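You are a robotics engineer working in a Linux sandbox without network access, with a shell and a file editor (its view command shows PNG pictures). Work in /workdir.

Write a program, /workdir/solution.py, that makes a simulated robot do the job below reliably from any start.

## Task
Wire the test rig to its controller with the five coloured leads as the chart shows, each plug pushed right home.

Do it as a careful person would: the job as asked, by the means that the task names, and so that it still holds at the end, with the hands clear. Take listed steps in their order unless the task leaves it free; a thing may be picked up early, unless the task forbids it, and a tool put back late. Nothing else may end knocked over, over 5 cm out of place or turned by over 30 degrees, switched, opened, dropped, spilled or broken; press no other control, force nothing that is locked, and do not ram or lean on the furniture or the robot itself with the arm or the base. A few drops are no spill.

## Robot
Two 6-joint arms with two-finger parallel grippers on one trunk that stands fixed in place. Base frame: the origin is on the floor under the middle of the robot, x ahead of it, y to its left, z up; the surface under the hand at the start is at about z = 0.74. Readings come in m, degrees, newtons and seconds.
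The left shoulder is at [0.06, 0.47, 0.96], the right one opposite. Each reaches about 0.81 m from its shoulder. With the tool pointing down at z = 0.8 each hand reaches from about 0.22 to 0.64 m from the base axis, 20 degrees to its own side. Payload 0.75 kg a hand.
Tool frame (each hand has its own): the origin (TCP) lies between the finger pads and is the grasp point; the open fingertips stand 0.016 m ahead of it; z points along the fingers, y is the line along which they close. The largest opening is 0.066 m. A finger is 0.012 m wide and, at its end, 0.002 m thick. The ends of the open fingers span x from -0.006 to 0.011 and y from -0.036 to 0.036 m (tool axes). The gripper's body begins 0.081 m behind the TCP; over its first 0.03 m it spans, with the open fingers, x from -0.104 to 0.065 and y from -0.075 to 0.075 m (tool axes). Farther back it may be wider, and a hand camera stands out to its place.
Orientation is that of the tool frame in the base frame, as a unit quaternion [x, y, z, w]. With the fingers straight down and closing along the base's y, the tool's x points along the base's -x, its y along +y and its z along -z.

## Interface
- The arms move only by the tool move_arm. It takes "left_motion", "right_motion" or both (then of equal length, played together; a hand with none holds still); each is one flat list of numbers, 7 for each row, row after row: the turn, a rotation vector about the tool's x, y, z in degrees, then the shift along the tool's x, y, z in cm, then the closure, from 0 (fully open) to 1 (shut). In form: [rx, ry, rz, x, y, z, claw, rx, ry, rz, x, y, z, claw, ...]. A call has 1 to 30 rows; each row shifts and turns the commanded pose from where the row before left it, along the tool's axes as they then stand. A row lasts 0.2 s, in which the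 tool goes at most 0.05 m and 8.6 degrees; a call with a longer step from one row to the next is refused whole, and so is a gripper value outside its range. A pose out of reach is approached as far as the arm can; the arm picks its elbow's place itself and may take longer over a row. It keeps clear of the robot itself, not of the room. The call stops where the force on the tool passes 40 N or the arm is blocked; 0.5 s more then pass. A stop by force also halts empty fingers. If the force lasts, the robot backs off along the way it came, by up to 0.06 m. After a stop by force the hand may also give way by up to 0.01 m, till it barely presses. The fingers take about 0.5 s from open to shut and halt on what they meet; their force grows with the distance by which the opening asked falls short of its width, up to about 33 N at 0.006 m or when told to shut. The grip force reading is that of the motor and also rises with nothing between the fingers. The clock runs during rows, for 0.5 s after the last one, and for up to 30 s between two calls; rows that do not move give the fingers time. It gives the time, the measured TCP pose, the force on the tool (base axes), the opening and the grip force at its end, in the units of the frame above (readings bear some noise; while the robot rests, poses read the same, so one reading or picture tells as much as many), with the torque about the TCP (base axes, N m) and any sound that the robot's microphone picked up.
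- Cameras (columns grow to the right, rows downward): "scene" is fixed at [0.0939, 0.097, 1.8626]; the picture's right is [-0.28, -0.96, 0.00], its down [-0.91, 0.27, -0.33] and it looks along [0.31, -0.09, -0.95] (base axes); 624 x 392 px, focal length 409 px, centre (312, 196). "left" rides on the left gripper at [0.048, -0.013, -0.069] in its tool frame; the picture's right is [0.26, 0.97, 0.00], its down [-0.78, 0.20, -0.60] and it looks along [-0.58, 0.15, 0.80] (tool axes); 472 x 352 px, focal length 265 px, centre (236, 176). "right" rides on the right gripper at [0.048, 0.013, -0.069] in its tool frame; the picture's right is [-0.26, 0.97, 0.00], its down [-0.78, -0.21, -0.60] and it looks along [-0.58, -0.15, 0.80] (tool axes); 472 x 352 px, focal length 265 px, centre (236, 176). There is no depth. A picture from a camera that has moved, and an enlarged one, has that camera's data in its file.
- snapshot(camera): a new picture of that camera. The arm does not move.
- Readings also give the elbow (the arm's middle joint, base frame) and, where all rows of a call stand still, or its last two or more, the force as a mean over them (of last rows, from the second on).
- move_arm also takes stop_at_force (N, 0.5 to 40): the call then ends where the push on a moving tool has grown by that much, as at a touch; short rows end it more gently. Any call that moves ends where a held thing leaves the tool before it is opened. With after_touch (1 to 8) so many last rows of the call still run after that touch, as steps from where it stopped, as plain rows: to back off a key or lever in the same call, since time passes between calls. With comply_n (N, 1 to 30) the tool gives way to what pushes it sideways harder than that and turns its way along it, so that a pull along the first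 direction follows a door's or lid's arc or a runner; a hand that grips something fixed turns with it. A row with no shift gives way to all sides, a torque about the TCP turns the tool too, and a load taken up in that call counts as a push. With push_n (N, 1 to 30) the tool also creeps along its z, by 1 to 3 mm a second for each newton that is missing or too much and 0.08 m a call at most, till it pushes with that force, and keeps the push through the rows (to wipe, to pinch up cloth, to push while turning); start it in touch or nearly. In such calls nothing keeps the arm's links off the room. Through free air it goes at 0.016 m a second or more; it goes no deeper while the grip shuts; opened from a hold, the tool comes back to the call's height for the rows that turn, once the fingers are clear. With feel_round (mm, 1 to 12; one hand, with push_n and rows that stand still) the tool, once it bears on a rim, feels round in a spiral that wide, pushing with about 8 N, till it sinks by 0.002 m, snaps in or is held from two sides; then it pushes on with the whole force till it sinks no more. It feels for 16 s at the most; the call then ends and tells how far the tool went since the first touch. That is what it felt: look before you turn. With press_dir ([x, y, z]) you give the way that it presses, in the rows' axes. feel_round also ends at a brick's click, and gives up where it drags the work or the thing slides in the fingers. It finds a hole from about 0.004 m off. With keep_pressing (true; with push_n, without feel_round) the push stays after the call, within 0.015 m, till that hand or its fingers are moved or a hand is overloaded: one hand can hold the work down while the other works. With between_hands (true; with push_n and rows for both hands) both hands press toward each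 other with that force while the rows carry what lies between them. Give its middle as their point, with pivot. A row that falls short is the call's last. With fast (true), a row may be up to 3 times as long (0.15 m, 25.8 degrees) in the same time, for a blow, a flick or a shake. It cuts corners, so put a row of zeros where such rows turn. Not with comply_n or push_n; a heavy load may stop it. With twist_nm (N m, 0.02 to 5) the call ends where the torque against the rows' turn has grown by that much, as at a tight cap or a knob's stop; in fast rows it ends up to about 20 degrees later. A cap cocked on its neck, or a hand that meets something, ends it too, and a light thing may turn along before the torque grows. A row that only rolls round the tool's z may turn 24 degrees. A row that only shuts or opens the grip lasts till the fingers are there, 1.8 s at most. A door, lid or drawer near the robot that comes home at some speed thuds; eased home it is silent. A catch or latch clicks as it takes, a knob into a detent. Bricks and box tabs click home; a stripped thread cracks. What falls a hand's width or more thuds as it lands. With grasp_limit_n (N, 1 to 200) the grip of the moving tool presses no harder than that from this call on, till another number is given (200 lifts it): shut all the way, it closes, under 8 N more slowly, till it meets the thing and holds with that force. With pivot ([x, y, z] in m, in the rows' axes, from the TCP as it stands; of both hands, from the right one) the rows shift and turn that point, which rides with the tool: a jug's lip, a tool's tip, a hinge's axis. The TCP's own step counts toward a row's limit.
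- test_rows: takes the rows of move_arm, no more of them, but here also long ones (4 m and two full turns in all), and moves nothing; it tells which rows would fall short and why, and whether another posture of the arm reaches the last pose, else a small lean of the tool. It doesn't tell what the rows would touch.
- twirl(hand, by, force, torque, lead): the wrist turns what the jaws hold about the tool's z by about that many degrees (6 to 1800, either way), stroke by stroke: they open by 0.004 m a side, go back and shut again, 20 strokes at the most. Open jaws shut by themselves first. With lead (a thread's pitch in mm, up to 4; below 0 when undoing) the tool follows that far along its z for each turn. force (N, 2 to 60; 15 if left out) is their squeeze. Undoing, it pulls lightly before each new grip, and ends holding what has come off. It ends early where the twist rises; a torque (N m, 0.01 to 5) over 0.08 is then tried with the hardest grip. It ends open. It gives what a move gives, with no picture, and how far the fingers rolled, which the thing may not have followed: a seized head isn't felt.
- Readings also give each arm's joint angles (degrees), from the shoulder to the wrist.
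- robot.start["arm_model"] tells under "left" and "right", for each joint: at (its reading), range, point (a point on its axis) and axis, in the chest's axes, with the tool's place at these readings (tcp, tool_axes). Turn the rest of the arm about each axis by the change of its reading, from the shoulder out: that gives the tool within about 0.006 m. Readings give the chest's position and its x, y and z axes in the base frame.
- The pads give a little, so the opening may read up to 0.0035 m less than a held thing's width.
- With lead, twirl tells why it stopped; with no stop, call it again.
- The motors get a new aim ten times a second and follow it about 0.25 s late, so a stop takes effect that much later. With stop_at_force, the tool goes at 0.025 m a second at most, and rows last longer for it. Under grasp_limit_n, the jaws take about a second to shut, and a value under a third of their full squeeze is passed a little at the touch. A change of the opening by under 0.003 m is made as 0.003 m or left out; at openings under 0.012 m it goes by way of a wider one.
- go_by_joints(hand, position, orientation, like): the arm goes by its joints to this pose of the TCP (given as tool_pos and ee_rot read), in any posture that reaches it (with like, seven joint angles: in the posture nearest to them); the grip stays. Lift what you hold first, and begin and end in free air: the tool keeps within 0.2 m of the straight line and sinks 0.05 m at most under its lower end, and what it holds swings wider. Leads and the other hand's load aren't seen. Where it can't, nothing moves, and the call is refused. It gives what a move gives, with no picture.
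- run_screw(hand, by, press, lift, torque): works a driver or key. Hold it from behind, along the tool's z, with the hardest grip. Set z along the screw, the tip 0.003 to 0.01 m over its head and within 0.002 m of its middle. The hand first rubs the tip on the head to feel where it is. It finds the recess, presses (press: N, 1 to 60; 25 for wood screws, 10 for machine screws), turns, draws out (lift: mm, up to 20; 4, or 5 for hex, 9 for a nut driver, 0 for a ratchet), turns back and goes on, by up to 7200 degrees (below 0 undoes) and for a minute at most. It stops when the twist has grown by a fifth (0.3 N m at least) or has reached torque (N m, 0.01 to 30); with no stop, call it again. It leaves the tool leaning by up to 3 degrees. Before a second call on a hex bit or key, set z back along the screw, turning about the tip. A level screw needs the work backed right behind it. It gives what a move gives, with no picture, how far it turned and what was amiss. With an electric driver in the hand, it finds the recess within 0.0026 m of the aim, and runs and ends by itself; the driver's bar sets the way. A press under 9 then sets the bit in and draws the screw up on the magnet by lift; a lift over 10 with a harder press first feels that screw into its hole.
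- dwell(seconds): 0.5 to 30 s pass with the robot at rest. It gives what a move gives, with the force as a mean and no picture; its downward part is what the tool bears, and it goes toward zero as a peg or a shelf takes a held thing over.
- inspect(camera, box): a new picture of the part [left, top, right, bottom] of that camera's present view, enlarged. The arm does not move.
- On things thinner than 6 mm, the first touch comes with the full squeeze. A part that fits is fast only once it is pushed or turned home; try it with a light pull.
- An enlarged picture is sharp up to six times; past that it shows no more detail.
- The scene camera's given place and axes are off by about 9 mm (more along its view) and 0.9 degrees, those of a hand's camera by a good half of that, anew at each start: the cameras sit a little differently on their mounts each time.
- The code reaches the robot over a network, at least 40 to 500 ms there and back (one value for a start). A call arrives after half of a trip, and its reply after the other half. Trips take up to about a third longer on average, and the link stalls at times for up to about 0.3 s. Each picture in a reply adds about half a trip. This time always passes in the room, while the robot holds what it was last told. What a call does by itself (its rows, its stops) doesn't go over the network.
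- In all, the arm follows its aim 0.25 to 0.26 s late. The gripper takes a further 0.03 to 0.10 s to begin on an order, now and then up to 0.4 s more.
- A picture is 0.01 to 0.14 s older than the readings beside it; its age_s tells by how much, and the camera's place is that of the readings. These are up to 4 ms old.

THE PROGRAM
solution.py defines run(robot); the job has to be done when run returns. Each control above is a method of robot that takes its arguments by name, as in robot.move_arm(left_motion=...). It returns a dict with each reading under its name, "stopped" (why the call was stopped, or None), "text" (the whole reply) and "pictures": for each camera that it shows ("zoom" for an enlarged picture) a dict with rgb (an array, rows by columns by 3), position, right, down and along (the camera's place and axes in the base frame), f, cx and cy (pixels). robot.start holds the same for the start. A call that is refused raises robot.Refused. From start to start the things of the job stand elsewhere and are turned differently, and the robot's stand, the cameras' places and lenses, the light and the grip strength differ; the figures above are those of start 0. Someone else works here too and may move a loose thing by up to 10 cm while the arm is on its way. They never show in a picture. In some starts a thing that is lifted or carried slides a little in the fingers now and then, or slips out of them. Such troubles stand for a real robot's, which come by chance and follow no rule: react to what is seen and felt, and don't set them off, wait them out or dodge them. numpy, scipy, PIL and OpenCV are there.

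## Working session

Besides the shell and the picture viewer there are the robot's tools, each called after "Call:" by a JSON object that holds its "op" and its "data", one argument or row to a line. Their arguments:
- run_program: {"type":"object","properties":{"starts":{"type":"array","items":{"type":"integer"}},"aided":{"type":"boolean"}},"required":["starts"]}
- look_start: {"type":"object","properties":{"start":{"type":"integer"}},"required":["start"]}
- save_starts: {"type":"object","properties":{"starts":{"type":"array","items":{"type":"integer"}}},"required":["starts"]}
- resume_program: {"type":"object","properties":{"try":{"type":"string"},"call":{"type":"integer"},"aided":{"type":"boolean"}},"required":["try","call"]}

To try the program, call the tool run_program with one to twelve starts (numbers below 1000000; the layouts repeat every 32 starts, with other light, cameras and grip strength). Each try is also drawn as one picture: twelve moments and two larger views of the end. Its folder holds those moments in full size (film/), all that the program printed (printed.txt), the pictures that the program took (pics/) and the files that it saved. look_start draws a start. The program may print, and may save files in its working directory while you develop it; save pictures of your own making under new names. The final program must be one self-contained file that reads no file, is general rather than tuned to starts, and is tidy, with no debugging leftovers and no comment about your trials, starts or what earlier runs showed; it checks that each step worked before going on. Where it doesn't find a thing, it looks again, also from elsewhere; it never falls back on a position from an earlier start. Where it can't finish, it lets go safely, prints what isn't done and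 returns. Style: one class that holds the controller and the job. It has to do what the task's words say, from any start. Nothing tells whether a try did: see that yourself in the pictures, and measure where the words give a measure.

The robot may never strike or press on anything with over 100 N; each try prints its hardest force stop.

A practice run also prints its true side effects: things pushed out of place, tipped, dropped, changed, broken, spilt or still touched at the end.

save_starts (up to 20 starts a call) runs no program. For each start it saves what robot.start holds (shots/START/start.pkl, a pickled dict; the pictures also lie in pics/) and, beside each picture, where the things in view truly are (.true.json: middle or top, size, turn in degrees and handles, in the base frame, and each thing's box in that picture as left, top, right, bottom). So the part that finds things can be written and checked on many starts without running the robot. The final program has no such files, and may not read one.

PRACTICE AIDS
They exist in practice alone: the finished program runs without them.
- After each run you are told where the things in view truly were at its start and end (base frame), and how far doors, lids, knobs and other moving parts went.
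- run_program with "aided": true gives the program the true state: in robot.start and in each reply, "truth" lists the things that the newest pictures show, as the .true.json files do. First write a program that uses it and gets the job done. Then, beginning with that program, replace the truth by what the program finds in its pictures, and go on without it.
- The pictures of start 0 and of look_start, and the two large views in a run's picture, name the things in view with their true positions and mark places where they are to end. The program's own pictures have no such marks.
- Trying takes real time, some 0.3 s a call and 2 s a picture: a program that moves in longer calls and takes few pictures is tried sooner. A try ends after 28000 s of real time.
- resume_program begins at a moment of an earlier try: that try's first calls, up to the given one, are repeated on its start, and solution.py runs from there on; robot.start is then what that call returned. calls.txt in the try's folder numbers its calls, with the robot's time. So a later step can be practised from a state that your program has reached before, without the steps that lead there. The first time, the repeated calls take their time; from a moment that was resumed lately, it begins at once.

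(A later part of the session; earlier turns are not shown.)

```bash
cd /workdir && sed -n 1,560p solution.py
```

```text
"""Wire the test rig to its controller with the five coloured leads.

The scene camera shows where the boxes and the loose plugs lie.  Each hand
camera is calibrated on its own fingers and then measures plugs and sockets by
fitting their outlines.  The left hand serves the rig, the right hand the
controller.  Lengths are in metres; poses are 4 x 4 matrices in the base frame.
"""
from copy import deepcopy
from itertools import combinations, permutations, product
from types import SimpleNamespace

import cv2
import numpy as np
from scipy.optimize import least_squares
from scipy.spatial.transform import Rotation

TABLE = 0.74
SIDE = {"left": 1.0, "right": -1.0}
OTHER = {"left": "right", "right": "left"}
JOINTS = [0, 1, 3, 4, 5, 6]
# Where the full turn begins within which each joint's angle is counted; the wrist never goes the long way round.
WINDOWS = np.radians([-180, -180, -180, -180, -180, -125])
# The angle by which a joint trails its command, and how it grows for each metre of reach.
FRICTION = np.radians([0.15, 0.4, 0.33, 0, 0.18, 0])
FRICTION_PER_REACH = np.radians([0, 1.15, 0, 0, 0, 0])
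# The joints' stiffness in N m per radian.
STIFFNESS = np.array([150.0, 105.0, 225.0, 80.0, 90.0, 20.0])
MOST_SAG = np.array([0.02] * 3 + [0.05] * 3)
# The most that the joints' friction alone shows as a force, in newtons.
MOST_FRICTION = 19.0

# A plug's frame: origin in the middle of its front face, x along the pin.
PLUG_RADIUS, PLUG_BODY, PLUG_LENGTH, CORD_LENGTH = 0.0074, 0.0275, 0.041, 0.63
PIN = {"red": 0.014, "black": 0.014, "yellow": 0.009, "green": 0.009, "blue": 0.009}
# What a lying plug looks like from above: ranges in mm along and across it from its body's middle,
# and how much its colour there speaks for it.  They are the body, the cord, and the table around them.
PLUG_PATTERN = (((-14, 14), (-9, 6.5), 1.0), ((-36, -17), (-9, 2), 0.3), ((-22, 22), (10.5, 15), -1.2),
                ((-36, -24), (5.5, 10), -0.4), ((20, 34), (-9, 6), -0.6))
# The wiring chart: each lead's socket on the rig (MOTOR +, MOTOR -, SPEED IN, SPEED OUT, TORQUE)
# and on the controller (OUT +, OUT -, CH 1, CH 2, CH 3), counted from the left.
CHART = {"red": (0, 0), "black": (1, 1), "yellow": (2, 3), "green": (3, 4), "blue": (4, 2)}

# A box's frame: origin in the middle of its front bottom edge, x into the box.
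RIG = dict(name="rig", width=0.39, depth=0.17, height=0.085, socket_height=0.05,
           sockets=(0.155, 0.09, 0.0, -0.075, -0.15), machinery=(0.04, 0.21), least_tilt=24.0)
CONTROLLER = dict(name="controller", width=0.34, depth=0.16, height=0.125, socket_height=0.05,
                  sockets=(0.13, 0.07, -0.01, -0.07, -0.13), machinery=(0.14, 0.3), least_tilt=18.0)
BOX_SPACING = 0.421
DISC_RADIUS = 0.01155

# Corners of a finger in the tool frame, y counted outward from its pad.
TIP_BACK, TIP_OUTER, TIP_FRONT = (0.008, 0, 0.016), (0.008, 0.0019, 0.016), (-0.0018, 0, 0.016)
RIDGE_BACK, RIDGE_FRONT = (0.014, 0.015, -0.014), (-0.0127, 0.003, -0.014)
KNUCKLE = ((0.02, 0.028, -0.044), (0.03, 0.006, -0.044), (-0.0236, 0.006, -0.044),
           (0.026, 0.03, -0.06), (0.026, 0.007, -0.06), (-0.02, 0.007, -0.06))
HEEL = (0.011, 0.0019, 0.016)
FULL_OPENING = 0.066
# Edges of the gripper's rail, housing and camera, as x, half width and z.
BODY = ((-0.025, 0.076, -0.078), (0.025, 0.076, -0.078), (-0.025, 0.076, -0.1), (0.025, 0.076, -0.1),
        (-0.104, 0.04, -0.1), (-0.113, 0.04, -0.123), (-0.06, 0.04, -0.09), (0.066, 0.035, -0.06))

# The robot keeps its hands out of the space behind this x and below this z.
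TRUNK = (0.172, 0.93)

TILT = 25.0
# How far behind a plug's face the fingers may take it, with the openings that they then read.
ON_BODY, ON_SLEEVE = (0.0135, 0.0165), (0.002, 0.009)
FIRM_PLACE = 0.016
GRIP_PLACES = {FIRM_PLACE: ON_BODY, 0.008: ON_BODY, 0.024: ON_BODY, 0.043: ON_SLEEVE}
# The steps, in newtons, by which a plug is pushed home, and those for one that has resisted.
PUSHES, FIRM_PUSHES = (2, 6, 9, 12, 14, 16, 18, 20, 22), (2, 6, 9, 12, 30)
HOME_GAP = 0.0018


def frame(position=(0, 0, 0), rotation=None):
    pose = np.eye(4)
    pose[:3, 3] = position
    if rotation is not None:
        pose[:3, :3] = rotation
    return pose


def turn(axes, *degrees):
    """The pose turned about its own axes, one after the other."""
    angles = degrees if len(degrees) > 1 else degrees[0]
    return frame(rotation=Rotation.from_euler(axes.upper(), angles, degrees=True).as_matrix())


def carry(pose, points):
    return np.asarray(points) @ pose[:3, :3].T + pose[:3, 3]


def gap(goal, pose):
    """Shift and rotation vector, in base axes, that take pose to goal."""
    spin = Rotation.from_matrix(goal[:3, :3] @ pose[:3, :3].T).as_rotvec()
    return np.r_[goal[:3, 3] - pose[:3, 3], spin]


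def nudge(pose, change):
    """The inverse of gap."""
    spin = Rotation.from_rotvec(change[3:]).as_matrix()
    return frame(pose[:3, 3] + change[:3], spin @ pose[:3, :3])


def is_close(goal, pose, distance, degrees):
    way = gap(goal, pose)
    return norm(way[:3]) < distance and norm(way[3:]) < np.radians(degrees)


def heading(pose):
    return np.degrees(np.arctan2(pose[1, 0], pose[0, 0]))


def dip(pose):
    return np.degrees(np.arcsin(-pose[2, 0]))


def attitude(tilt, roll=0.0):
    """The tool's axes in the frame of a plug that it holds from above."""
    return turn("xy", roll, 180.0 - tilt)


def hovering(tool):
    """The pose from which the hand camera looks at what the tool is to grip."""
    return tool @ frame((0.025, 0, -0.085))


inverse = np.linalg.inv
norm = np.linalg.norm


class Wiring:
    def __init__(self, robot):
        self.robot = robot
        self.state = robot.start
        self.arms = {hand: self.describe_arm(hand) for hand in SIDE}
        self.boxes = {"left": SimpleNamespace(**RIG, surveyed=False),
                      "right": SimpleNamespace(**CONTROLLER, surveyed=False)}
        self.scene = self.view_of(robot.start["pictures"]["scene"])
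        # How far each plug that is in its socket stands out, by hand and colour.
        self.plugged = {}
        self.table = None
        self.troubles = []
        self.shunned = []

    def describe_arm(self, hand):
        start = self.robot.start
        model = {key: np.array(value) for key, value in start["arm_model"][hand].items()}
        chest = frame(start["chest position"], np.transpose(start["chest axes"]))
        axes = model["axis"][JOINTS] @ chest[:3, :3].T
        picture = self.view_of(start["pictures"][hand])
        reading = self.reading(hand)
        return SimpleNamespace(
            axes=axes / norm(axes, axis=1)[:, None], points=carry(chest, model["point"][JOINTS]),
            rest=np.radians(model["at"][JOINTS]), limits=np.radians(model["range"][JOINTS]), tool=reading,
            offsets=np.zeros(6), aim=reading, lead=np.zeros(6), sag=np.zeros(6), claw=0.0, load=None,
            lens=picture, mount=inverse(reading) @ picture.pose)

    def reading(self, hand):
        rotation = Rotation.from_quat(self.state[hand + "_ee_rot"]).as_matrix()
        return frame(self.state[hand + "_tool_pos"], rotation)

    def pose(self, hand):
        """The tool's true pose: its reading, corrected for the joints' offsets."""
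        return self.correction(hand, self.joints(hand), self.arms[hand].offsets) @ self.reading(hand)

    def correction(self, hand, angles, offsets):
        return self.forward(hand, angles + offsets)[0] @ inverse(self.forward(hand, angles)[0])

    def opening(self, hand):
        return self.state[hand + "_opening"]

    def force(self, hand):
        return np.array(self.state[hand + "_ft_force"])

    def joints(self, hand):
        return np.radians(self.state[hand + "_joint angles"])[JOINTS]

    def forward(self, hand, angles):
        """The tool's pose and Jacobian at these joint angles."""
        arm, link, lines = self.arms[hand], np.eye(4), []
        spins = Rotation.from_rotvec(arm.axes * (angles - arm.rest)[:, None]).as_matrix()
        for axis, point, spin in zip(arm.axes, arm.points, spins):
            lines.append((link[:3, :3] @ axis, carry(link, point)))
            link = link @ frame(point - spin @ point, spin)
        tool = link @ arm.tool
        axes, points = np.swapaxes(lines, 0, 1)
        return tool, np.hstack([np.cross(axes, tool[:3, 3] - points), axes]).T

    def solve(self, hand, pose, angles):
        """Joint angles near the given ones that reach the pose, or None."""
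        for _ in range(30):
            tool, jacobian = self.forward(hand, angles)
            miss = gap(pose, tool)
            if np.abs(miss).max() < 3e-5:
                return angles
            step = np.linalg.solve(jacobian.T @ jacobian + 1e-6 * np.eye(6), jacobian.T @ miss)
            angles = angles + step * min(1.0, 0.4 / np.abs(step).max())
        return None

    def posture(self, hand, pose, near=None):
        """Joint readings that reach a true pose, or None.

        A short way from the readings given as near, the arm keeps its posture;
        elsewhere it takes the one whose wrist is not flipped.
        """
        arm = self.arms[hand]
        if near is not None and is_close(pose, self.forward(hand, near + arm.offsets)[0], 0.06, 25):
            angles = self.solve(hand, pose, near + arm.offsets)
            if angles is not None:
                return angles - arm.offsets
        angles = self.solve(hand, pose, arm.rest)
        if angles is None:
            return None
        if angles[4] < 0:
            angles = angles * (1, 1, 1, 1, -1, 1) + np.radians([0, 0, 0, 180, 0, 180])
        return (angles - arm.offsets - WINDOWS) % (2 * np.pi) + WINDOWS

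    def spare_reach(self, hand, pose):
        """How many degrees the joints stay off their ends and singularities at this pose."""
        angles, limits = self.posture(hand, pose), self.arms[hand].limits
        if angles is None:
            return -90.0
        spare = np.degrees(np.minimum(angles - limits[:, 0], limits[:, 1] - angles).min())
        # Long before the arm is stretched out, its friction begins to swamp the force reading.
        stretch = np.interp(np.degrees(angles[2]), (0, 33, 75), (-12.5, 4, 12))
        return min(spare, stretch, np.degrees(angles[4]) - 4)

    def aims_between(self, hand, start, end, count, push):
        """Commands that take the tool straight between two postures, the wrist turning evenly.

        Each joint's command leads it by what its friction and its share of the push take.
        """
        arm, aims, last = self.arms[hand], [], start
        first, final = (self.forward(hand, angles)[0][:3, 3] for angles in (start, end))
        for share in np.arange(1, count + 1) / count:
            angles, point = start + share * (end - start), first + share * (final - first)
            for _ in range(4):
                tool, jacobian = self.forward(hand, angles)
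                angles[:3] += np.linalg.solve(jacobian[:3, :3], point - tool[:3, 3])
            step, give, last = (angles - last) * count, 0.0, angles
            if push is not None:
                step = np.linalg.lstsq(jacobian, np.r_[push / norm(push), 0, 0, 0], rcond=0.01)[0]
                give = jacobian.T @ np.r_[push, np.cross(0.012 * tool[:3, 2], push)] / STIFFNESS
            friction = FRICTION + FRICTION_PER_REACH * norm((point - arm.points[1])[:2])
            arm.lead = np.where(np.abs(step) > 0.001, np.sign(step) * friction, arm.lead)
            aims.append(nudge(tool, arm.sag + jacobian @ (arm.lead + give)))
        return aims

    def rows_to(self, hand, aims, stride):
        """Rows that take the commanded pose through these poses."""
        arm, rows = self.arms[hand], []
        for aim in aims:
            whole = gap(aim, arm.aim)
            count = max(1, int(np.ceil(max(norm(whole[:3]) / stride, norm(whole[3:]) / 0.145))))
            for _ in range(count):
                back = arm.aim[:3, :3].T / count
                row = [*np.degrees(back @ whole[3:]), *(100 * back @ whole[:3]), arm.claw]
                arm.aim = nudge(arm.aim, whole / count)
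                rows.append([float(value) for value in row])
        return rows

    def play(self, rows):
        """Send rows to one or both hands; returns why they were stopped, or None."""
        for first in range(0, max(map(len, rows.values())), 30):
            motions = {hand + "_motion": sum(own[first:first + 30], []) for hand, own in rows.items()}
            self.state = self.robot.move_arm(**motions)
            if self.state["stopped"]:
                for hand in rows:
                    self.drop_aim(hand)
                return self.state["stopped"]
        return None

    def drop_aim(self, hand):
        """Take the commanded pose to be the measured one."""
        arm = self.arms[hand]
        arm.aim, arm.lead, arm.sag = self.reading(hand), np.zeros(6), np.zeros(6)

    def gauge_sag(self, hand):
        """See how far the arm rests off its command."""
        arm = self.arms[hand]
        sag = gap(arm.aim, self.reading(hand)) - self.forward(hand, self.joints(hand))[1] @ arm.lead
        arm.sag = np.clip(sag, -MOST_SAG, MOST_SAG)
        # Only a load could hold it farther off, so without one the robot has cut the command short.
        if np.any(arm.sag != sag) and norm(self.force(hand)) < MOST_FRICTION:
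            self.drop_aim(hand)

    def still(self, hand):
        return [0.0] * 6 + [self.arms[hand].claw]

    def drive(self, ways, stride=0.04, push=None):
        """Take each hand through its poses, in step; returns why they were stopped, or None."""
        starts, rows, legs = {}, {hand: [] for hand in ways}, []
        for hand in ways:
            if push is None:
                self.gauge_sag(hand)
            starts[hand] = self.posture(hand, self.pose(hand), self.joints(hand))
        for poses in zip(*ways.values()):
            ends = {hand: self.posture(hand, pose, starts[hand]) for hand, pose in zip(ways, poses)}
            if any(angles is None for angles in (*starts.values(), *ends.values())):
                return "a pose is out of reach"
            ends = {hand: np.clip(ends[hand], *(self.arms[hand].limits + (0.04, -0.04)).T) for hand in ways}
            legs.append({hand: (starts[hand], ends[hand]) for hand in ways})
            starts = ends
        for leg in legs:
            count = max(self.steps(hand, *leg[hand], stride) for hand in ways)
            for hand in ways:
                aims = self.aims_between(hand, *leg[hand], count, push)
                rows[hand] += self.rows_to(hand, aims, min(1.5 * stride, 0.049))
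            length = max(map(len, rows.values())) + (count > 3 and leg is legs[-1])
            for hand, own in rows.items():
                own += [self.still(hand)] * (length - len(own))
        return self.play(rows)

    def steps(self, hand, start, end, stride):
        way = gap(self.forward(hand, end)[0], self.forward(hand, start)[0])
        return 1 + int(max(norm(way[:3]) / stride, norm(way[3:]) / 0.125, np.abs(end - start).max() / 0.16))

    def move_hands(self, ways, stride=0.04):
        stopped = self.drive(ways, stride)
        if stopped:
            raise RuntimeError(stopped)

    def move(self, hand, *poses, stride=0.04):
        self.move_hands({hand: poses}, stride)

    def settle(self, hand, goal, within, tries):
        """Work the tool onto the goal, unless it bears on the table."""
        for _ in range(tries):
            if not is_close(goal, self.pose(hand), within, 1.0) and self.force(hand)[2] < 15:
                self.move(hand, goal, stride=0.012)

    def set_claw(self, hand, opening):
        """Set the opening that the fingers take during the next move."""
        self.arms[hand].claw = float(np.clip(1 - opening / FULL_OPENING, 0, 1))

    def set_opening(self, hand, opening):
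        self.set_claw(hand, opening)
        self.play({hand: [self.still(hand)]})

    # -------------------------------------------------------------- pictures

    @staticmethod
    def view_of(picture):
        """A picture with its camera, coloured so that the table and panels read 1, 1, 1."""
        axes = np.column_stack([picture["right"], picture["down"], picture["along"]])
        rgb = picture["rgb"].astype(np.float32) + 1
        pixels = rgb[::4, ::4].reshape(-1, 3)
        darkest = pixels.min(axis=1)
        bright = np.median(pixels[darkest >= np.percentile(darkest, 70)], axis=0)
        pale = pixels[np.ptp(np.log(pixels / bright), axis=1) < 0.4]
        level = pale.mean(axis=1)
        lit = level > 0.65 * np.percentile(level, 90)
        # Pixels that are burnt out tell nothing of the hue.
        sound = lit & (pale.max(axis=1) < 250)
        hue = np.median((pale / level[:, None])[sound if sound.sum() > 30 else lit], axis=0)
        white = hue * np.median(level[lit])
        return SimpleNamespace(
            rgb=cv2.GaussianBlur(rgb / white, (0, 0), 0.7), hidden=np.zeros(rgb.shape[:2], np.uint8),
            pose=frame(picture["position"], Rotation.from_matrix(axes).as_matrix()),
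            focal=picture["f"], centre=np.array([picture["cx"], picture["cy"]]),
            size=np.array(rgb.shape[1::-1]))

    def look(self, camera, at=None):
        """A new picture, enlarged to just take in the given points if there are any."""
        arm = self.arms.get(camera)
        lens = SimpleNamespace(**vars(arm.lens if arm else self.scene))
        if arm:
            lens.pose = self.pose(camera) @ arm.mount
        if at is None:
            reply, name = self.robot.snapshot(camera=camera), camera
        else:
            pixels = np.clip(self.project(lens, at), 0, lens.size)
            half = lens.size * np.clip((np.ptp(pixels, axis=0) / lens.size).max(), 0.2, 1) / 2
            middle = np.clip((pixels.min(axis=0) + pixels.max(axis=0)) / 2, half, lens.size - half)
            box = [int(round(value)) for value in (*(middle - half), *(middle + half))]
            reply, name = self.robot.inspect(camera=camera, box=box), "zoom"
        self.state = {**self.state, **reply}
        view = self.view_of(reply["pictures"][name])
        view.pose = self.pose(camera) @ arm.mount if arm else lens.pose
        if arm:
            self.hide_fingers(view, self.pose(camera), self.opening(camera))
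        return view

    @staticmethod
    def project(view, points):
        local = carry(inverse(view.pose), points)
        return view.centre + view.focal * local[..., :2] / np.maximum(local[..., 2:], 1e-3)

    @staticmethod
    def sample(image, pixels, outside=np.nan):
        grid = np.clip(pixels - 0.5, -9, 9999).astype(np.float32).reshape(len(pixels), -1, 2)
        values = cv2.remap(image, grid, None, cv2.INTER_LINEAR, borderValue=(outside,) * 4)
        return values.reshape(pixels.shape[:-1] + image.shape[2:])

    def hide(self, view, corners, margin=0.0):
        """Mark a convex solid as something that the picture cannot see past."""
        hull = cv2.convexHull(np.clip(self.project(view, corners), -9999, 9999).astype(np.int32))
        cv2.fillConvexPoly(view.hidden, hull, 1)
        cv2.polylines(view.hidden, [hull], True, 1, 1 + int(2 * margin * view.focal))

    @staticmethod
    def finger(corners, side, opening):
        return (np.array(corners) + (0, opening / 2, 0)) * (1, side, 1)

    def hide_fingers(self, view, tool, opening):
        for side in (-1, 1):
            corners = self.finger((TIP_BACK, TIP_OUTER, TIP_FRONT, *KNUCKLE), side, opening)
            self.hide(view, carry(tool, corners), margin=0.007)

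    def flatten(self, view, points):
        """The picture's colours at a grid of points; NaN where it does not show them."""
        pixels = self.project(view, points)
        rgb = self.sample(view.rgb, pixels)
        rgb[self.sample(view.hidden, pixels, 1) > 0] = np.nan
        return rgb

    @staticmethod
    def is_colour(rgb, colour, afar=False):
        red, green, blue = np.moveaxis(np.log(rgb + 0.05), -1, 0)
        if colour == "black":
            # The black plastic is a little bluer than the table, and shadows are less so; from afar it looks paler.
            level, grey = rgb.max(axis=-1), np.ptp([red, green, blue], axis=0) < 0.45
            palest, least_blue = (0.68, (level - 0.6) / 2) if afar else (0.55, np.minimum(level - 0.33, 0))
            return grey & (level < palest) & (2 * blue - red - green > least_blue)
        if colour == "red":
            return (red - green > 0.55) & (green - blue < 0.3)
        if colour == "yellow":
            return (green - blue > 0.45) & (red - green > -0.1)
        if colour == "green":
            return (green - red > 0.4) & (green - blue > 0.12)
        return (blue - red > 0.65) & (blue - green > 0.35)

    @staticmethod
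    def strength(view, colour):
        """An image that is high on this colour and low on the table and the panels."""
        weights = {"red": (1, -0.5, -0.5), "yellow": (0.5, 0.5, -1), "green": (-1, 1, 0), "blue": (-0.7, -0.3, 1),
                   "black": (-0.2, -0.5, -0.3)}
        return view.rgb @ np.float32(weights[colour])

    def fit(self, view, image, outline, prior, spread, start=None, reach=0.03, contrast=0.03):
        """Fit a thing's outline to the edges where the image falls off.

        outline(pose) gives short segments in the thing's frame, clockwise in the
        picture.  spread is how far the pose may be off the prior, along (m) and
        about (degrees) its own axes; reach is the angle within which edges are
        sought at first.  Returns the pose and, for each segment, whether an edge
        lies on it (1), none does (0) or it is out of sight (NaN).
        """
        pose = prior if start is None else start
        stiffness = 1 / np.r_[spread[:3], np.radians(spread[3:])] ** 2
        noise = 0.25 + view.focal / 2000
        for radius in np.geomspace(max(reach * view.focal, 4 * noise), 4 * noise, 6):
            segments = outline(pose)
            points = segments.mean(axis=1)
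            ends = self.project(view, carry(pose, segments))
            along = ends[:, 1] - ends[:, 0]
            normals = along[:, ::-1] * (1, -1) / (norm(along, axis=1)[:, None] + 1e-9)
            pixels = self.project(view, carry(pose, points))
            edges, found, seen = self.find_edges(view, image, pixels, normals, radius, contrast)
            for _ in range(3):
                local = carry(inverse(view.pose) @ pose, points)
                misses = np.sum((self.project(view, carry(pose, points)) - edges) * normals, axis=1)
                slope = np.c_[normals, -np.sum(normals * local[:, :2], axis=1) / local[:, 2]]
                slope = (slope * view.focal / local[:, 2:]) @ view.pose[:3, :3].T @ pose[:3, :3]
                jacobian = np.c_[slope, np.cross(points, slope)]
                weights = found / (1 + (3 * misses / radius) ** 2) / (radius / 2) ** 2
                drift = (gap(pose, prior).reshape(2, 3) @ pose[:3, :3]).ravel()
                step = np.linalg.solve((jacobian.T * weights) @ jacobian + np.diag(stiffness),
                                       -jacobian.T @ (weights * misses) - stiffness * drift)
                pose = nudge(pose, (step.reshape(2, 3) @ pose[:3, :3].T).ravel())
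        return pose, np.where(seen, found & (np.abs(misses) < 2.5 * noise), np.nan)

    def find_edges(self, view, image, pixels, normals, radius, contrast):
        """The steepest fall of the image along each normal, within the radius."""
        offsets = np.arange(-np.ceil(radius) - 1.5, np.ceil(radius) + 2, 0.5)
        lines = pixels[:, None] + offsets[:, None] * normals[:, None]
        profile = self.sample(image, lines)
        profile[self.sample(view.hidden, lines, 1) > 0] = np.nan
        fall = np.nan_to_num(profile[:, :-4] - profile[:, 4:])
        offsets = offsets[2:-2]
        best = 1 + np.argmax((fall * np.exp(-0.5 * (offsets / radius) ** 2))[:, 1:-1], axis=1)
        before, peak, after = (fall[np.arange(len(fall)), best + k] for k in (-1, 0, 1))
        fine = np.clip((before - after) / np.minimum(2 * (before + after - 2 * peak), -1e-6), -1, 1)
        edges = pixels + (offsets[best] + fine / 2)[:, None] * normals
        middle = profile.shape[1] // 2
        seen = ~np.isnan(profile[:, middle - 4:middle + 5]).any(axis=1)
        return edges, (peak > contrast) & (before != 0) & (after != 0), seen

    def best_fit(self, view, image, outline, prior, spread, shifts, **options):
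        """The fit with the most edges, from starts shifted along the prior's axes."""
        fits = [self.fit(view, image, outline, prior, spread, prior @ frame(shift), **options)
                for shift in shifts]
        return max(fits, key=lambda fit: np.nansum(fit[1]))

    @staticmethod
    def split(start, end, count):
        points = np.linspace(start, end, count + 1)
        return np.stack([points[:-1], points[1:]], axis=1)

    @staticmethod
    def ring(x, radius, count):
        """Points round the x axis, clockwise when seen along it."""
        angles = (np.arange(count) + 0.5) * 2 * np.pi / count
        return np.c_[np.full(count, x), radius * np.cos(angles), radius * np.sin(angles)]

    def circle(self, centre, radius, count):
        points = self.ring(0.0, radius / np.cos(np.pi / count), count) + centre
        return np.stack([points, np.roll(points, -1, axis=0)], axis=1)

    def plug_solids(self):
        corner = 1 / np.cos(np.pi / 8)
        body = [(0.0, PLUG_RADIUS), (-PLUG_BODY, PLUG_RADIUS), (-PLUG_BODY - 0.003, 0.005)]
        sleeve = [(-PLUG_BODY - 0.003, 0.0045), (-PLUG_LENGTH, 0.0028)]
        return (np.vstack([self.ring(x, radius * corner, 8) for x, radius in body]),
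                np.vstack([self.ring(x, radius, 16) for x, radius in sleeve]))

    def plug_outline(self, view):
        solids = self.plug_solids()

        def outline(pose):
            pixels = [self.project(view, carry(pose, solid)).astype(np.float32) for solid in solids]
            hulls = [cv2.convexHull(own, returnPoints=False)[:, 0] for own in pixels]
            segments = []
            for own, other in ((0, 1), (1, 0)):
                for a, b in zip(hulls[own], np.roll(hulls[own], -1)):
                    if max(solids[own][[a, b], 0]) < -PLUG_LENGTH + 0.001:
                        continue
                    count = int(norm(pixels[own][a] - pixels[own][b]) / view.focal / 0.011 + 0.5)
                    pieces = self.split(solids[own][a], solids[own][b], count)
                    middles = self.split(pixels[own][a], pixels[own][b], count).mean(axis=1)
                    cover = pixels[other][hulls[other]]
                    segments += [piece for piece, middle in zip(pieces, middles.tolist())
                                 if cv2.pointPolygonTest(cover, middle, True) < -1]
            return np.array(segments or np.zeros((1, 2, 3)))
        return outline

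    # --------------------------------------------------------------- finding

    def calibrate_camera(self, hand, view):
        """Find the hand camera's true place on the gripper from its open fingers; returns whether it did."""
        segments = []
        for side in (-1, 1):
            back, outer, front, ridge_back, ridge_front = self.finger(
                (TIP_BACK, TIP_OUTER, TIP_FRONT, RIDGE_BACK, RIDGE_FRONT), side, self.opening(hand))
            lines = [self.split(outer, ridge_back, 20)[1:], self.split(front, back, 10)[2:-2],
                     self.split(ridge_front, front, 20)[:-1]]
            segments.append(np.vstack(lines)[:, ::side])
        segments = np.vstack(segments)
        view.hidden[:] = 0
        shifts = np.mgrid[-2:3, -2:3, -2:3].reshape(3, -1).T * 0.006
        tool, hits = self.best_fit(view, self.strength(view, "black"), lambda pose: segments,
                                   self.pose(hand), [0.008] * 3 + [0.3] * 3,
                                   shifts[norm(shifts, axis=1) < 0.0125], reach=0.06)
        if np.nanmean(hits) < 0.75:
            return False
        self.arms[hand].mount = inverse(tool) @ view.pose
        return True

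    @staticmethod
```

```bash
cd /workdir && sed -n 560,1000p solution.py
```

```text
    @staticmethod
    def table_grid(x_range, y_range, height, cell):
        x, y = np.meshgrid(np.arange(*x_range, cell), np.arange(*y_range, cell), indexing="ij")
        return np.stack([x, y, np.full_like(x, height)], axis=-1)

    @staticmethod
    def blobs(mask, width, bridge=1):
        """The parts of a mask that are at least so many cells wide, largest first."""
        mask = mask.astype(np.uint8)
        for kind, size in ((cv2.MORPH_CLOSE, bridge), (cv2.MORPH_OPEN, width)):
            mask = cv2.morphologyEx(mask, kind, cv2.getStructuringElement(cv2.MORPH_ELLIPSE, (size, size)))
        count, labels, stats, _ = cv2.connectedComponentsWithStats(mask)
        return [labels == k for k in sorted(range(1, count), key=lambda k: -stats[k, 4])]

    def find_boxes(self, view):
        """Place the controller by its teal lid, and the rig roughly beside it; returns whether it did."""
        box, cell = self.boxes["right"], 0.002
        grid = self.table_grid((0.3, 0.95), (-0.7, 0.7), TABLE + box.height, cell)
        red, green, blue = np.moveaxis(self.flatten(view, grid), -1, 0)
        teal = (blue > 1.35 * red) & (green > 1.2 * red) & (green < 0.7)
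        for lid in self.blobs(teal, 15, bridge=9)[:3]:
            points = grid[lid][:, :2]
            far = [points[points[:, 1] == y, 0].max() for y in np.unique(points[:, 1])]
            across = np.unique(points[:, 1])
            area = lid.sum() * cell ** 2
            if not (0.9 < np.ptp(across) / box.width < 1.2 and 0.85 < area / (box.width * box.depth) < 1.3):
                continue
            yaw = -np.degrees(np.arctan(np.polyfit(across[25:-25], far[25:-25], 1)[0]))
            local = points @ turn("z", yaw)[:2, :2]
            low, high = np.percentile(local, [1, 99], axis=0)
            # The box's teal flank shows on the side toward the camera, so the other side counts.
            seen_from_left = view.pose[1, 3] > points[:, 1].mean()
            middle = low[1] + 0.49 * box.width if seen_from_left else high[1] - 0.49 * box.width
            box.pose = turn("z", yaw) @ frame((high[0] - 0.99 * box.depth, middle, TABLE))
            self.boxes["left"].pose = box.pose @ frame((0, BOX_SPACING, 0))
            return True
        return False

    def socket(self, hand, index):
        box = self.boxes[hand]
        return box.pose @ frame((0, box.sockets[index], box.socket_height))

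    def discs_in(self, view, plane):
        """Where dark discs of a socket's size show near a plane's y axis, in its frame."""
        y, z = np.meshgrid(np.arange(-0.2, 0.2, 0.001), np.arange(-0.06, 0.06, 0.001), indexing="ij")
        grid = np.stack([0 * y, y, z], axis=-1)
        grey = np.log(self.flatten(view, carry(plane, grid))[..., 1] + 0.1)
        inner, outer = ([np.roll(grey, step, axis=(0, 1))
                         for step in np.round(self.ring(0, radius, 16)[:, 1:]).astype(int)]
                        for radius in (7.5, 15))
        rims = np.sort(np.nan_to_num(np.subtract(outer, inner)), axis=0)[3]
        return [grid[blob].mean(axis=0) for blob in self.blobs(rims > 0.08, 3)]

    def fit_panel(self, hand, view, index, spread):
        """A socket's pose, from the outlines of all the sockets in the picture."""
        box, prior = self.boxes[hand], self.socket(hand, index)
        centres = np.array([(0, y - box.sockets[index], 0) for y in box.sockets])
        segments = np.vstack([self.circle(centre, DISC_RADIUS, 32) for centre in centres])
        discs = self.discs_in(view, prior)
        shifts = [disc - centre for disc in discs for centre in centres if norm(disc - centre) < 2 * spread]
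        if not shifts:
            return None
        sketch = np.zeros(view.hidden.shape, np.float32)
        for disc in discs:
            rim = carry(prior, self.ring(0, DISC_RADIUS, 24) + disc)
            cv2.fillConvexPoly(sketch, self.project(view, rim).astype(np.int32), 1.0)
        spreads, fits = [spread] * 3 + [4] * 3, []
        for shift in shifts:
            pose = prior @ frame(shift)
            for image, reach in ((cv2.blur(sketch, (3, 3)), 0.08), (self.strength(view, "black"), 0.012)):
                pose, hits = self.fit(view, image, lambda pose: segments, prior, spreads, pose, reach)
            fits.append((pose, hits))
        pose, hits = max(fits, key=lambda fit: np.nansum(fit[1]))
        counts = np.nansum(hits.reshape(len(centres), -1), axis=1)
        if np.sum(counts > 12) < 3 or np.nanmean(hits) < 0.85:
            return None
        # The red socket tells the row's sockets from one another.
        rgb = self.flatten(view, carry(pose, [self.ring(0, 0.007, 12) + centre for centre in centres]))
        reds = np.sum(rgb[..., 0] > 1.35 * rgb[..., 1], axis=1) > 3
        if reds[1:].any() or not (reds[0] or box.surveyed and counts[0] < 20):
            return None
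        return pose

    def on_free_table(self, view, grid):
        """Where the picture shows the table top in front of and beside the boxes."""
        mask = deepcopy(view)
        mask.hidden[:] = 0
        for box in self.boxes.values():
            corners = [(x, y * box.width / 2, z) for x in (0.004, box.depth + 0.1) for y in (-1, 1)
                       for z in (0, box.height)]
            self.hide(mask, carry(box.pose, corners))
        return self.sample(mask.hidden, self.project(view, grid), 1) == 0

    def plugs_in(self, rgb, grid, colour, afar=False):
        """Poses of the plugs of this colour in a picture flattened onto the table, best first."""
        unsure = np.isnan(rgb[..., 0]) | self.shows_others(rgb, colour, "black")
        image = np.where(unsure, 0.25, self.is_colour(rgb, colour, afar))
        image = cv2.blur(image.astype(np.float32), (3, 3))[::2, ::2]
        cells = np.moveaxis(np.mgrid[-19:20, -19:20, :1], 0, -1)[:, :, 0] * 2.0
        yaws, scores = np.arange(0, 360, 7.5), []
        for yaw in yaws:
            x, y, _ = np.moveaxis(carry(turn("z", -yaw), cells), -1, 0)
            kernel = 0
            for (back, front), (inner, outer), weight in PLUG_PATTERN:
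                part = np.clip(np.minimum(x - back, front - x) / 2 + 0.5, 0, 1)
                part *= np.clip(np.minimum(np.abs(y) - inner, outer - np.abs(y)) / 2 + 0.5, 0, 1)
                kernel = kernel + weight * part / part.sum()
            scores.append(cv2.filter2D(image, -1, kernel.astype(np.float32), borderType=cv2.BORDER_REPLICATE))
        best, plugs = np.max(scores, axis=0), []
        while best.max() > 0.72 and len(plugs) < 5:
            row, column = np.unravel_index(best.argmax(), best.shape)
            yaw = yaws[np.argmax([score[row, column] for score in scores])]
            plugs.append(frame(grid[2 * row, 2 * column]) @ turn("z", yaw) @ frame((0.015, 0, 0)))
            cv2.circle(best, (int(column), int(row)), 14, 0, -1)
        return plugs

    def shows_others(self, rgb, *colours):
        return np.any([self.is_colour(rgb, other) for other in PIN if other not in colours], axis=0)

    def leads_in(self, rgb, colour):
        """Where a picture flattened onto the table shows this lead, and how far each place is from the others."""
        own, others = (cv2.morphologyEx(mask.astype(np.uint8), cv2.MORPH_OPEN, np.ones((2, 2)))
                       for mask in (self.is_colour(rgb, colour), self.shows_others(rgb, colour)))
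        return own > 0, cv2.distanceTransform(1 - others, cv2.DIST_L2, 3) / np.float32(1000)

    def at(self, image, grid, points, outside):
        """Values of an image of the table at these points."""
        return self.sample(image, (points - grid[0, 0])[..., 1::-1] / 0.001 + 0.5, outside)

    # ------------------------------------------------------------------- job

    def park(self, *hands):
        """Draw the hands back to where they hide nothing from the scene camera."""
        ways = {hand: [frame((x, SIDE[hand] * y, 1.03)) @ attitude(0) for x, y in ((0.2, 0.2), (0.02, 0.17))]
                for hand in hands if self.reading(hand)[0, 3] > 0.1}
        if ways:
            self.move_hands(ways)

    def unpark(self, *hands):
        ways = {hand: [frame((0.2, SIDE[hand] * 0.2, 1.03)) @ attitude(0)]
                for hand in hands if self.reading(hand)[0, 3] < 0.1}
        if ways:
            self.move_hands(ways)

    def easiest_roll(self, hand, poses, tilt=TILT):
        """The least roll of the tool about these poses' x that leaves the joints room."""
        def merit(roll):
            spare = min(self.spare_reach(hand, pose @ attitude(tilt, roll)) for pose in poses)
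            return min(spare, 12) - 0.1 * abs(roll)
        return max(-SIDE[hand] * np.arange(0, 31, 10), key=merit)

    def survey(self, hand):
        """Measure a box's panel from several postures, and with it the joints' offsets."""
        box, sightings = self.boxes[hand], []
        self.unpark(hand)
        stands = [(1, 0.0, 0, 0), (3, 0.0, 0, 25), (2, 0.0, 0, -25), (2, 0.0, 25, 0), (2, 0.0, -25, 0),
                  (1, 0.03, 0, 0), (1, -0.03, 0, 15), (1, 0.06, 0, -15), (3, 0.0, 0, 0), (2, 0.0, 0, 0)]
        for index, aside, yaw, roll in stands:
            back, up = (0.05, 0.085) if box.surveyed else (0.065, 0.11)
            stand = self.socket(hand, index) @ turn("z", yaw) @ frame((-back, aside, up))
            roll = roll or self.easiest_roll(hand, [stand])
            stand = stand @ frame((0, 0.085 * np.sin(np.radians(-roll)), 0)) @ attitude(TILT, roll)
            if len(sightings) == 4 or self.spare_reach(hand, stand) < 0:
                continue
            self.move(hand, stand)
            socket = self.fit_panel(hand, self.look(hand), index, 0.015 if box.surveyed else 0.035)
            if socket is not None:
                origin = socket @ frame((0, -box.sockets[index], -box.socket_height))
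                sightings.append((self.reading(hand), self.joints(hand), inverse(self.pose(hand)) @ origin))
                self.adjust(hand, sightings)
        if len(sightings) < 2:
            raise RuntimeError(f"the {box.name}'s sockets were not found")

    def adjust(self, hand, sightings):
        """The joint offsets and the upright box that agree best with the sightings."""
        def box_at(values):
            return frame(values[6:9]) @ turn("z", values[9])

        def misses(values):
            offsets, own = values[:6], []
            for reading, angles, seen in sightings:
                tool = self.correction(hand, angles, offsets) @ reading
                miss = gap(box_at(values), tool @ seen)
                own += [miss[:3] / 0.001, miss[3:] / 0.005]
            return np.concatenate([*own, offsets / 0.04, gap(tool, reading)[:3] / 0.005,
                                   [(values[8] - TABLE) / 0.001]])

        box = self.boxes[hand]
        values = least_squares(misses, np.r_[np.zeros(6), box.pose[:3, 3], heading(box.pose)]).x
        self.arms[hand].offsets, box.pose, box.surveyed = values[:6], box_at(values), True

    def scan(self, closely=False):
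        """Picture the table from above; returns the poses of its loose plugs by colour, likeliest first."""
        front = min(box.pose[0, 3] for box in self.boxes.values())
        span = [self.boxes[hand].pose[1, 3] + 0.42 * SIDE[hand] for hand in ("right", "left")]
        grid = self.table_grid((front - 0.33, front + 0.1), span, TABLE + PLUG_RADIUS, 0.001)
        rgb = np.full(grid.shape, np.nan, np.float32)
        for part in np.array_split(np.arange(grid.shape[1]), 3):
            view = self.look("scene", grid[:, part].reshape(-1, 3)[::23])
            rgb[:, part] = self.level(self.flatten(view, grid[:, part]))
        # Whatever is dark and wider than a plug is the robot, seen in front of the table.
        dark = ((rgb.max(axis=-1) < 0.8) & (grid[..., 0] > front - 0.275)).astype(np.uint8)
        robot = cv2.dilate(cv2.erode(dark, np.ones((29, 29))), np.ones((49, 49))) > 0
        rgb[robot | ~self.on_free_table(self.scene, grid)] = np.nan
        if closely:
            self.scan_by_hand(rgb, grid, front)
        rgb[grid[..., 0] < front - 0.315] = np.nan
        # The floor and the robot show as a broad band along the table's near edge; a plug there is only a bump on it.
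        band = (grid[..., 0] < front - 0.295) & ~(rgb.min(axis=-1) > 0.85)
        band = cv2.morphologyEx(band.astype(np.uint8), cv2.MORPH_OPEN, np.ones((15, 45)))
        self.table, loose = SimpleNamespace(rgb=rgb, grid=grid, leads={}, distances={}), {}
        for colour in PIN:
            lead, self.table.distances[colour] = self.leads_in(rgb, colour)
            self.table.leads[colour] = lead & (band == 0)
            sockets = [self.target(hand, colour) for hand in SIDE if (hand, colour) in self.plugged]
            plugs = [plug for plug in self.plugs_in(rgb, grid, colour, afar=not closely)
                     if not self.at(band, grid, carry(plug, [(-0.008, 0, 0), (-0.02, 0, 0)]), 1).any()
                     and not any(self.seems_in(plug, socket) for socket in sockets)]
            hopeful = [plug for plug in plugs if self.failures_at(plug) < 2 + closely]
            loose[colour] = sorted(hopeful, key=self.failures_at)
        return loose

    def failures_at(self, plug):
        """How often a hand has failed to take a plug at this place."""
        return sum(is_close(plug, spot, 0.02, 181) for spot in self.shunned)

    def scan_by_hand(self, rgb, grid, front):
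        """Lay the hand cameras' views of the table over the scene camera's."""
        nearest = np.full(grid.shape[:2], 0.2)
        for hand, side in SIDE.items():
            self.unpark(hand)
            self.set_claw(hand, FULL_OPENING)
            for back, y in ((0.13, 0.12), (0.13, 0.3), (0.13, 0.48), (0.27, 0.48), (0.27, 0.3), (0.27, 0.12)):
                self.move(hand, frame((front - back, side * y, TABLE + 0.25)) @ attitude(-10))
                view = self.look(hand)
                seen = self.level(self.flatten(view, grid))
                distance = norm(grid[..., :2] - (front - back + 0.02, side * y), axis=-1)
                better = (distance < nearest) & ~np.isnan(seen[..., 0]) & self.on_free_table(view, grid)
                rgb[better], nearest[better] = seen[better], distance[better]
            self.park(hand)

    @staticmethod
    def level(rgb):
        """Even out the light over a picture of the table."""
        small = np.clip(np.nan_to_num(rgb[::4, ::4], nan=1.0), 0.6, 1.6)
        light = cv2.medianBlur((small * 150).astype(np.uint8), 15) / np.float32(150)
        return rgb / cv2.resize(light, rgb.shape[1::-1])

    def seems_in(self, plug, socket):
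        """Whether what looks like a lying plug is the one in this socket."""
        eye = self.scene.pose[:3, 3]
        raised = eye + (plug[:3, 3] - eye) * (socket[2, 3] - eye[2]) / (plug[2, 3] - eye[2])
        seen = carry(inverse(socket), raised + plug[:3, 0] * -PLUG_BODY / 2)
        return -0.05 < seen[0] < 0.02 and abs(seen[1]) < 0.03 and abs(plug[:3, 0] @ socket[:3, 0]) > 0.8

    def target(self, hand, colour):
        return self.socket(hand, CHART[colour][hand == "right"])

    # -------------------------------------------------------------- planning

    def room(self, tool, opening, correction=np.eye(4)):
        """How far the gripper at this pose stays from the trunk, the boxes and the plugs in them.

        The robot guards its trunk by its readings, so that limit moves with their correction.
        """
        lines = [self.split((x, -half, z), (x, half, z), 12).reshape(-1, 3) for x, half, z in BODY]
        for side in (-1, 1):
            front, heel, *knuckle = self.finger((TIP_FRONT, HEEL, *KNUCKLE), side, opening)
            lines += [np.linspace(tip, corner, 6) for tip, corner in
                      ((front, knuckle[2]), (heel, knuckle[0]), (heel, knuckle[3]), (front, knuckle[3]))]
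        blocks = [(correction, (-1, -1, 0), (TRUNK[0], 1, TRUNK[1]))]
        for box in self.boxes.values():
            half, (setback, top) = box.width / 2, box.machinery
            blocks += [(box.pose, (0, -half, -1), (box.depth, half, box.height)),
                       (box.pose, (setback, -half, -1), (box.depth, half, top))]
        blocks += [(self.target(*end), (-0.05, -0.008, -0.008), (0, 0.008, 0.008)) for end in self.plugged]
        points, least = carry(tool, np.vstack(lines)), np.inf
        for pose, low, high in blocks:
            local = carry(inverse(pose), points)
            outside = np.maximum(low - local, local - high)
            least = min(least, (norm(np.maximum(outside, 0), axis=1) + np.minimum(outside.max(axis=1), 0)).min())
        return least

    def strain(self, hand, tool, opening):
        """The cost of gripping at this pose with too little room or too near the joints' ends."""
        angles = self.posture(hand, tool)
        if angles is None:
            return 1000.0
        correction = self.correction(hand, angles, self.arms[hand].offsets)
        room = min(self.room(tool @ frame((max(back - 0.035, 0) / 2, 0, -back)),
                             opening + max(back - 0.016, 0) / 2, correction)
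                   for back in (0, 0.016, 0.035, 0.06, 0.085))
        spare = min(self.spare_reach(hand, pose) for pose in (tool, hovering(tool)))
        return 15000 * max(0.005 - room, 0) + 10 * max(4 - spare, 0)

    def hold(self, place=FIRM_PLACE, yaw=0, tilt=TILT, roll=0, opening=0.024, clearance=0.0005):
        """The tool's pose in the frame of a lying plug, its fingertips so far above the table."""
        tool = frame((-place, 0, 0)) @ turn("z", yaw) @ attitude(tilt, roll) @ frame((-0.003, 0, -0.016))
        tips = [self.finger((HEEL, TIP_FRONT), side, opening) for side in (-1, 1)]
        lowest = carry(tool, np.vstack(tips))[:, 2].min()
        return tool @ frame((0, 0, (lowest + PLUG_RADIUS - clearance) / -tool[2, 2]))

    def plan_grip(self, hand, plug, spaces):
        """The best grip on a lying plug, given the space beside each place on it.

        Where another lead lies close, the fingertips stay above it.
        """
        grips = []
        ways = product(GRIP_PLACES.items(), (0, 10, -10, 180), (TILT, 10, -10), range(-40, 41, 8))
        for (place, (_, width)), yaw, tilt, roll in ways:
            lack = width / 2 + 0.0043 - spaces[place]
            firm = place == FIRM_PLACE and lack <= 0 and yaw == 0 and tilt == TILT and abs(roll) <= 16
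            cost = (abs(roll) + min(abs(yaw), 20) + 1000 * abs(place - FIRM_PLACE)
                    + (0 if firm else 22 + 0.3 * abs(tilt - 10)) + (15 + 4000 * lack if lack > 0 else 0))
            opening = width + (0.0075 if abs(roll) <= 8 else 0.0045) + 0.002 * (abs(yaw) == 10)
            clearance = 0.0 if abs(roll) >= 16 else 0.004 if lack > 0 else 0.0005
            grips.append(SimpleNamespace(place=place, opening=opening, firm=firm, cost=cost,
                                         way=(place, yaw, tilt, roll, opening, clearance)))
        best = None
        for grip in sorted(grips, key=lambda grip: grip.cost):
            if best is None or grip.cost < best.cost:
                grip.tool = self.hold(*grip.way)
                grip.cost += self.strain(hand, plug @ grip.tool, grip.opening)
                best = grip if best is None or grip.cost < best.cost else best
        return best

    def elbow_room(self, colour, plug, place=FIRM_PLACE):
        """How far the other leads lie from this place on a plug."""
        axis = [(x - place, 0, 0) for x in (-0.006, -0.002, 0.002, 0.006, 0.01)]
        return self.at(self.table.distances[colour], self.table.grid, carry(plug, axis), 0).min()

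    def share_out(self, colour, plugs):
        """Which hand takes which of a lead's loose plugs."""
        hands = [hand for hand in SIDE if (hand, colour) not in self.plugged]
        plugs = sorted(plugs[:len(hands)], key=lambda plug: -plug[1, 3])
        if len(plugs) < len(hands):
            hands = ["left" if plug[1, 0] + 5 * plug[1, 3] > 0 else "right" for plug in plugs]
        return dict(zip(hands, plugs))

    def hindrance(self, colour, plug, own_socket):
        """How much a lead, once it is plugged in, would be in the way of another lead's loose plug.

        Its plugs may stand over that plug, its loop may cover it, or catch its cord on the way to its socket.
        """
        left, right = (self.target(hand, colour) for hand in SIDE)
        tails = carry(inverse(plug), [carry(socket, (-0.04, 0, 0)) for socket in (left, right)])
        beneath = sum(15 * max(0.09 - abs(y), 0) for x, y, _ in tails if -0.14 < x < 0.04)
        middle, half = (left[:2, 3] + right[:2, 3]) / 2, (left[1, 3] - right[1, 3]) / 2
        depth = PLUG_LENGTH + np.sqrt(max(2 * (CORD_LENGTH / np.pi) ** 2 - half ** 2, 0))
        outside = (norm((plug[:2, 3] - middle) / (depth, half)) - 1) * depth
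        caught = np.clip(0.5 - outside / 0.08, 0, 1) * (0.3 + (abs(own_socket[1, 3] - middle[1]) > half))
        return beneath + 2 * max(0.05 - abs(outside), 0) + 4 * half ** 2 * caught

    def choose(self, loose, whole):
        """The lead to wire next and its plugs by hand; with whole, one whose loose plugs are all in sight.

        A half-wired lead comes first, then one that lies clear and begins the order with the least hindrance.
        """
        leads = {colour: self.share_out(colour, plugs) for colour, plugs in loose.items()}
        hindrances = {(first, later): sum(self.hindrance(first, plug, self.target(hand, later))
                                          for hand, plug in leads[later].items())
                      for first, later in permutations(leads, 2)}
        options = []
        for colour, plugs in leads.items():
            wired = sum((hand, colour) in self.plugged for hand in SIDE)
            if plugs and not (whole and wired + len(plugs) < 2):
                cost = 0.3 * sum(self.troubles.count((hand, colour)) for hand in plugs) - 0.5 * wired
                cost += sum(0.2 * (self.boxes[hand].pose[0, 3] - plug[0, 3])
                            + 10 * max(0.016 - self.elbow_room(colour, plug), 0) for hand, plug in plugs.items())
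                cost += min(sum(hindrances[pair] for pair in combinations((colour, *rest), 2))
                            for rest in permutations(other for other in leads if leads[other] and other != colour))
                options.append((cost, colour, plugs))
        return min(options)[1:] if options else None

    def plan_tug(self, hand, colour, rgb, grid, end):
        """The tool's pose that takes a lead by a free stretch of its cord, not far from this end."""
        own, space = self.leads_in(rgb, colour)
        own &= norm(grid - end, axis=-1) > 0.055
        points = grid[own]
        costs = np.abs(norm(points - end, axis=1) - 0.09) + 10 * np.maximum(0.025 - space[own], 0)
        for point in points[np.argsort(costs)][::20]:
            stretch = points[norm(points - point, axis=1) < 0.012]
            x, y, _ = np.linalg.svd(stretch - stretch.mean(axis=0))[2][0]
            place = frame((*stretch.mean(axis=0)[:2], TABLE + PLUG_RADIUS)) @ turn("z", np.degrees(np.arctan2(y, x)))
            for yaw in (0, 180):
                tool = place @ self.hold(0, yaw, 10, opening=0.03, clearance=0.001)
                if len(stretch) > 30 and self.strain(hand, tool, 0.03) == 0:
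                    return tool
        raise RuntimeError("the cord cannot be reached")

    def free_spot(self, hand):
        """A place for the held plug, near where it lay, at which it could be gripped firmly."""
        load, side, other = self.arms[hand].load, SIDE[hand], OTHER[hand]
        front, (x, y) = self.boxes[hand].pose[0, 3], load.origin[:2, 3]
        anchor, reach = load.origin[:2, 3], np.inf
        if self.arms[other].load or (other, load.colour) in self.plugged:
            anchor = (self.pose(other) if self.arms[other].load else self.target(other, load.colour))[:2, 3]
            reach = max(0.5, norm((self.pose(hand) @ load.pose)[:2, 3] - anchor))
            y = anchor[1] + side * min(side * (y - anchor[1]), reach)
        y = side * max(side * y, 0.16)
        options, depths = [], np.arange(max(0.275, front - 0.24), front - 0.08, 0.008)
        for outward in {np.clip(round(side * heading(load.origin)), 50, 100), 60, 0}:
            turned = turn("z", side * outward)
            for new_x, inward in product(depths, np.arange(-0.04, 0.1, 0.015)):
                spot = frame((new_x, y - side * inward, TABLE + PLUG_RADIUS)) @ turned
                cost = (np.hypot(new_x - x, inward) + 2 * max(0.2 * abs(new_x - x) - inward, 0)
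                        + 10 * max(0.026 - self.elbow_room(load.colour, spot), 0)
                        + 20 * max(norm(spot[:2, 3] - anchor) - reach, 0)
                        + 0.03 * norm(gap(spot, load.origin)[3:]) + 0.1 * (outward == 0))
                options.append((cost, len(options), spot))
        least, best, firm = np.inf, None, self.hold()
        for cost, _, spot in sorted(options)[:150]:
            if cost < least:
                cost += (0.01 * self.strain(hand, spot @ firm, 0.024)
                         + 0.02 * self.strain(hand, spot @ inverse(load.pose), 0.026))
                least, best = (cost, spot) if cost < least else (least, best)
        return best

    def offer(self, hand, back, up=0.0):
        """The tool's pose that holds the plug in front of its seat, leaning clear of the panel."""
        load = self.arms[hand].load
        tilt = np.degrees(np.arctan2(load.pose[2, 0], -load.pose[0, 0]))
        pin = frame((PIN[load.colour], 0, 0))
        lean = min(tilt - self.boxes[hand].least_tilt, 0)
        tip = load.socket @ frame((-back, 0, up)) @ pin @ turn("xy", load.roll, lean)
        return tip @ inverse(load.pose @ pin)

    def way_out(self, hand, height, inward):
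        """Poses that lift the tool off the table, draw it back from the panel and slacken its lead."""
        here = self.pose(hand)
        back = min(self.boxes[hand].pose[0, 3] - 0.11 - here[0, 3], 0)
        return [frame((share * back, -SIDE[hand] * inward * (1 + 2 * share) / 3, max(TABLE + z - here[2, 3], 0))) @ here
                for share, z in ((0, 0.035), (1, height))]

    # ------------------------------------------------------------- measuring

    def plug_box(self, plug, margin):
        return carry(plug, [(x, y, 0) for x in (-PLUG_LENGTH - margin, margin) for y in (-margin, margin)])

    def look_past_others(self, hand, colour, plug, margin):
        """A picture of a plug's place, in which the other leads are marked as things that may cover it."""
```

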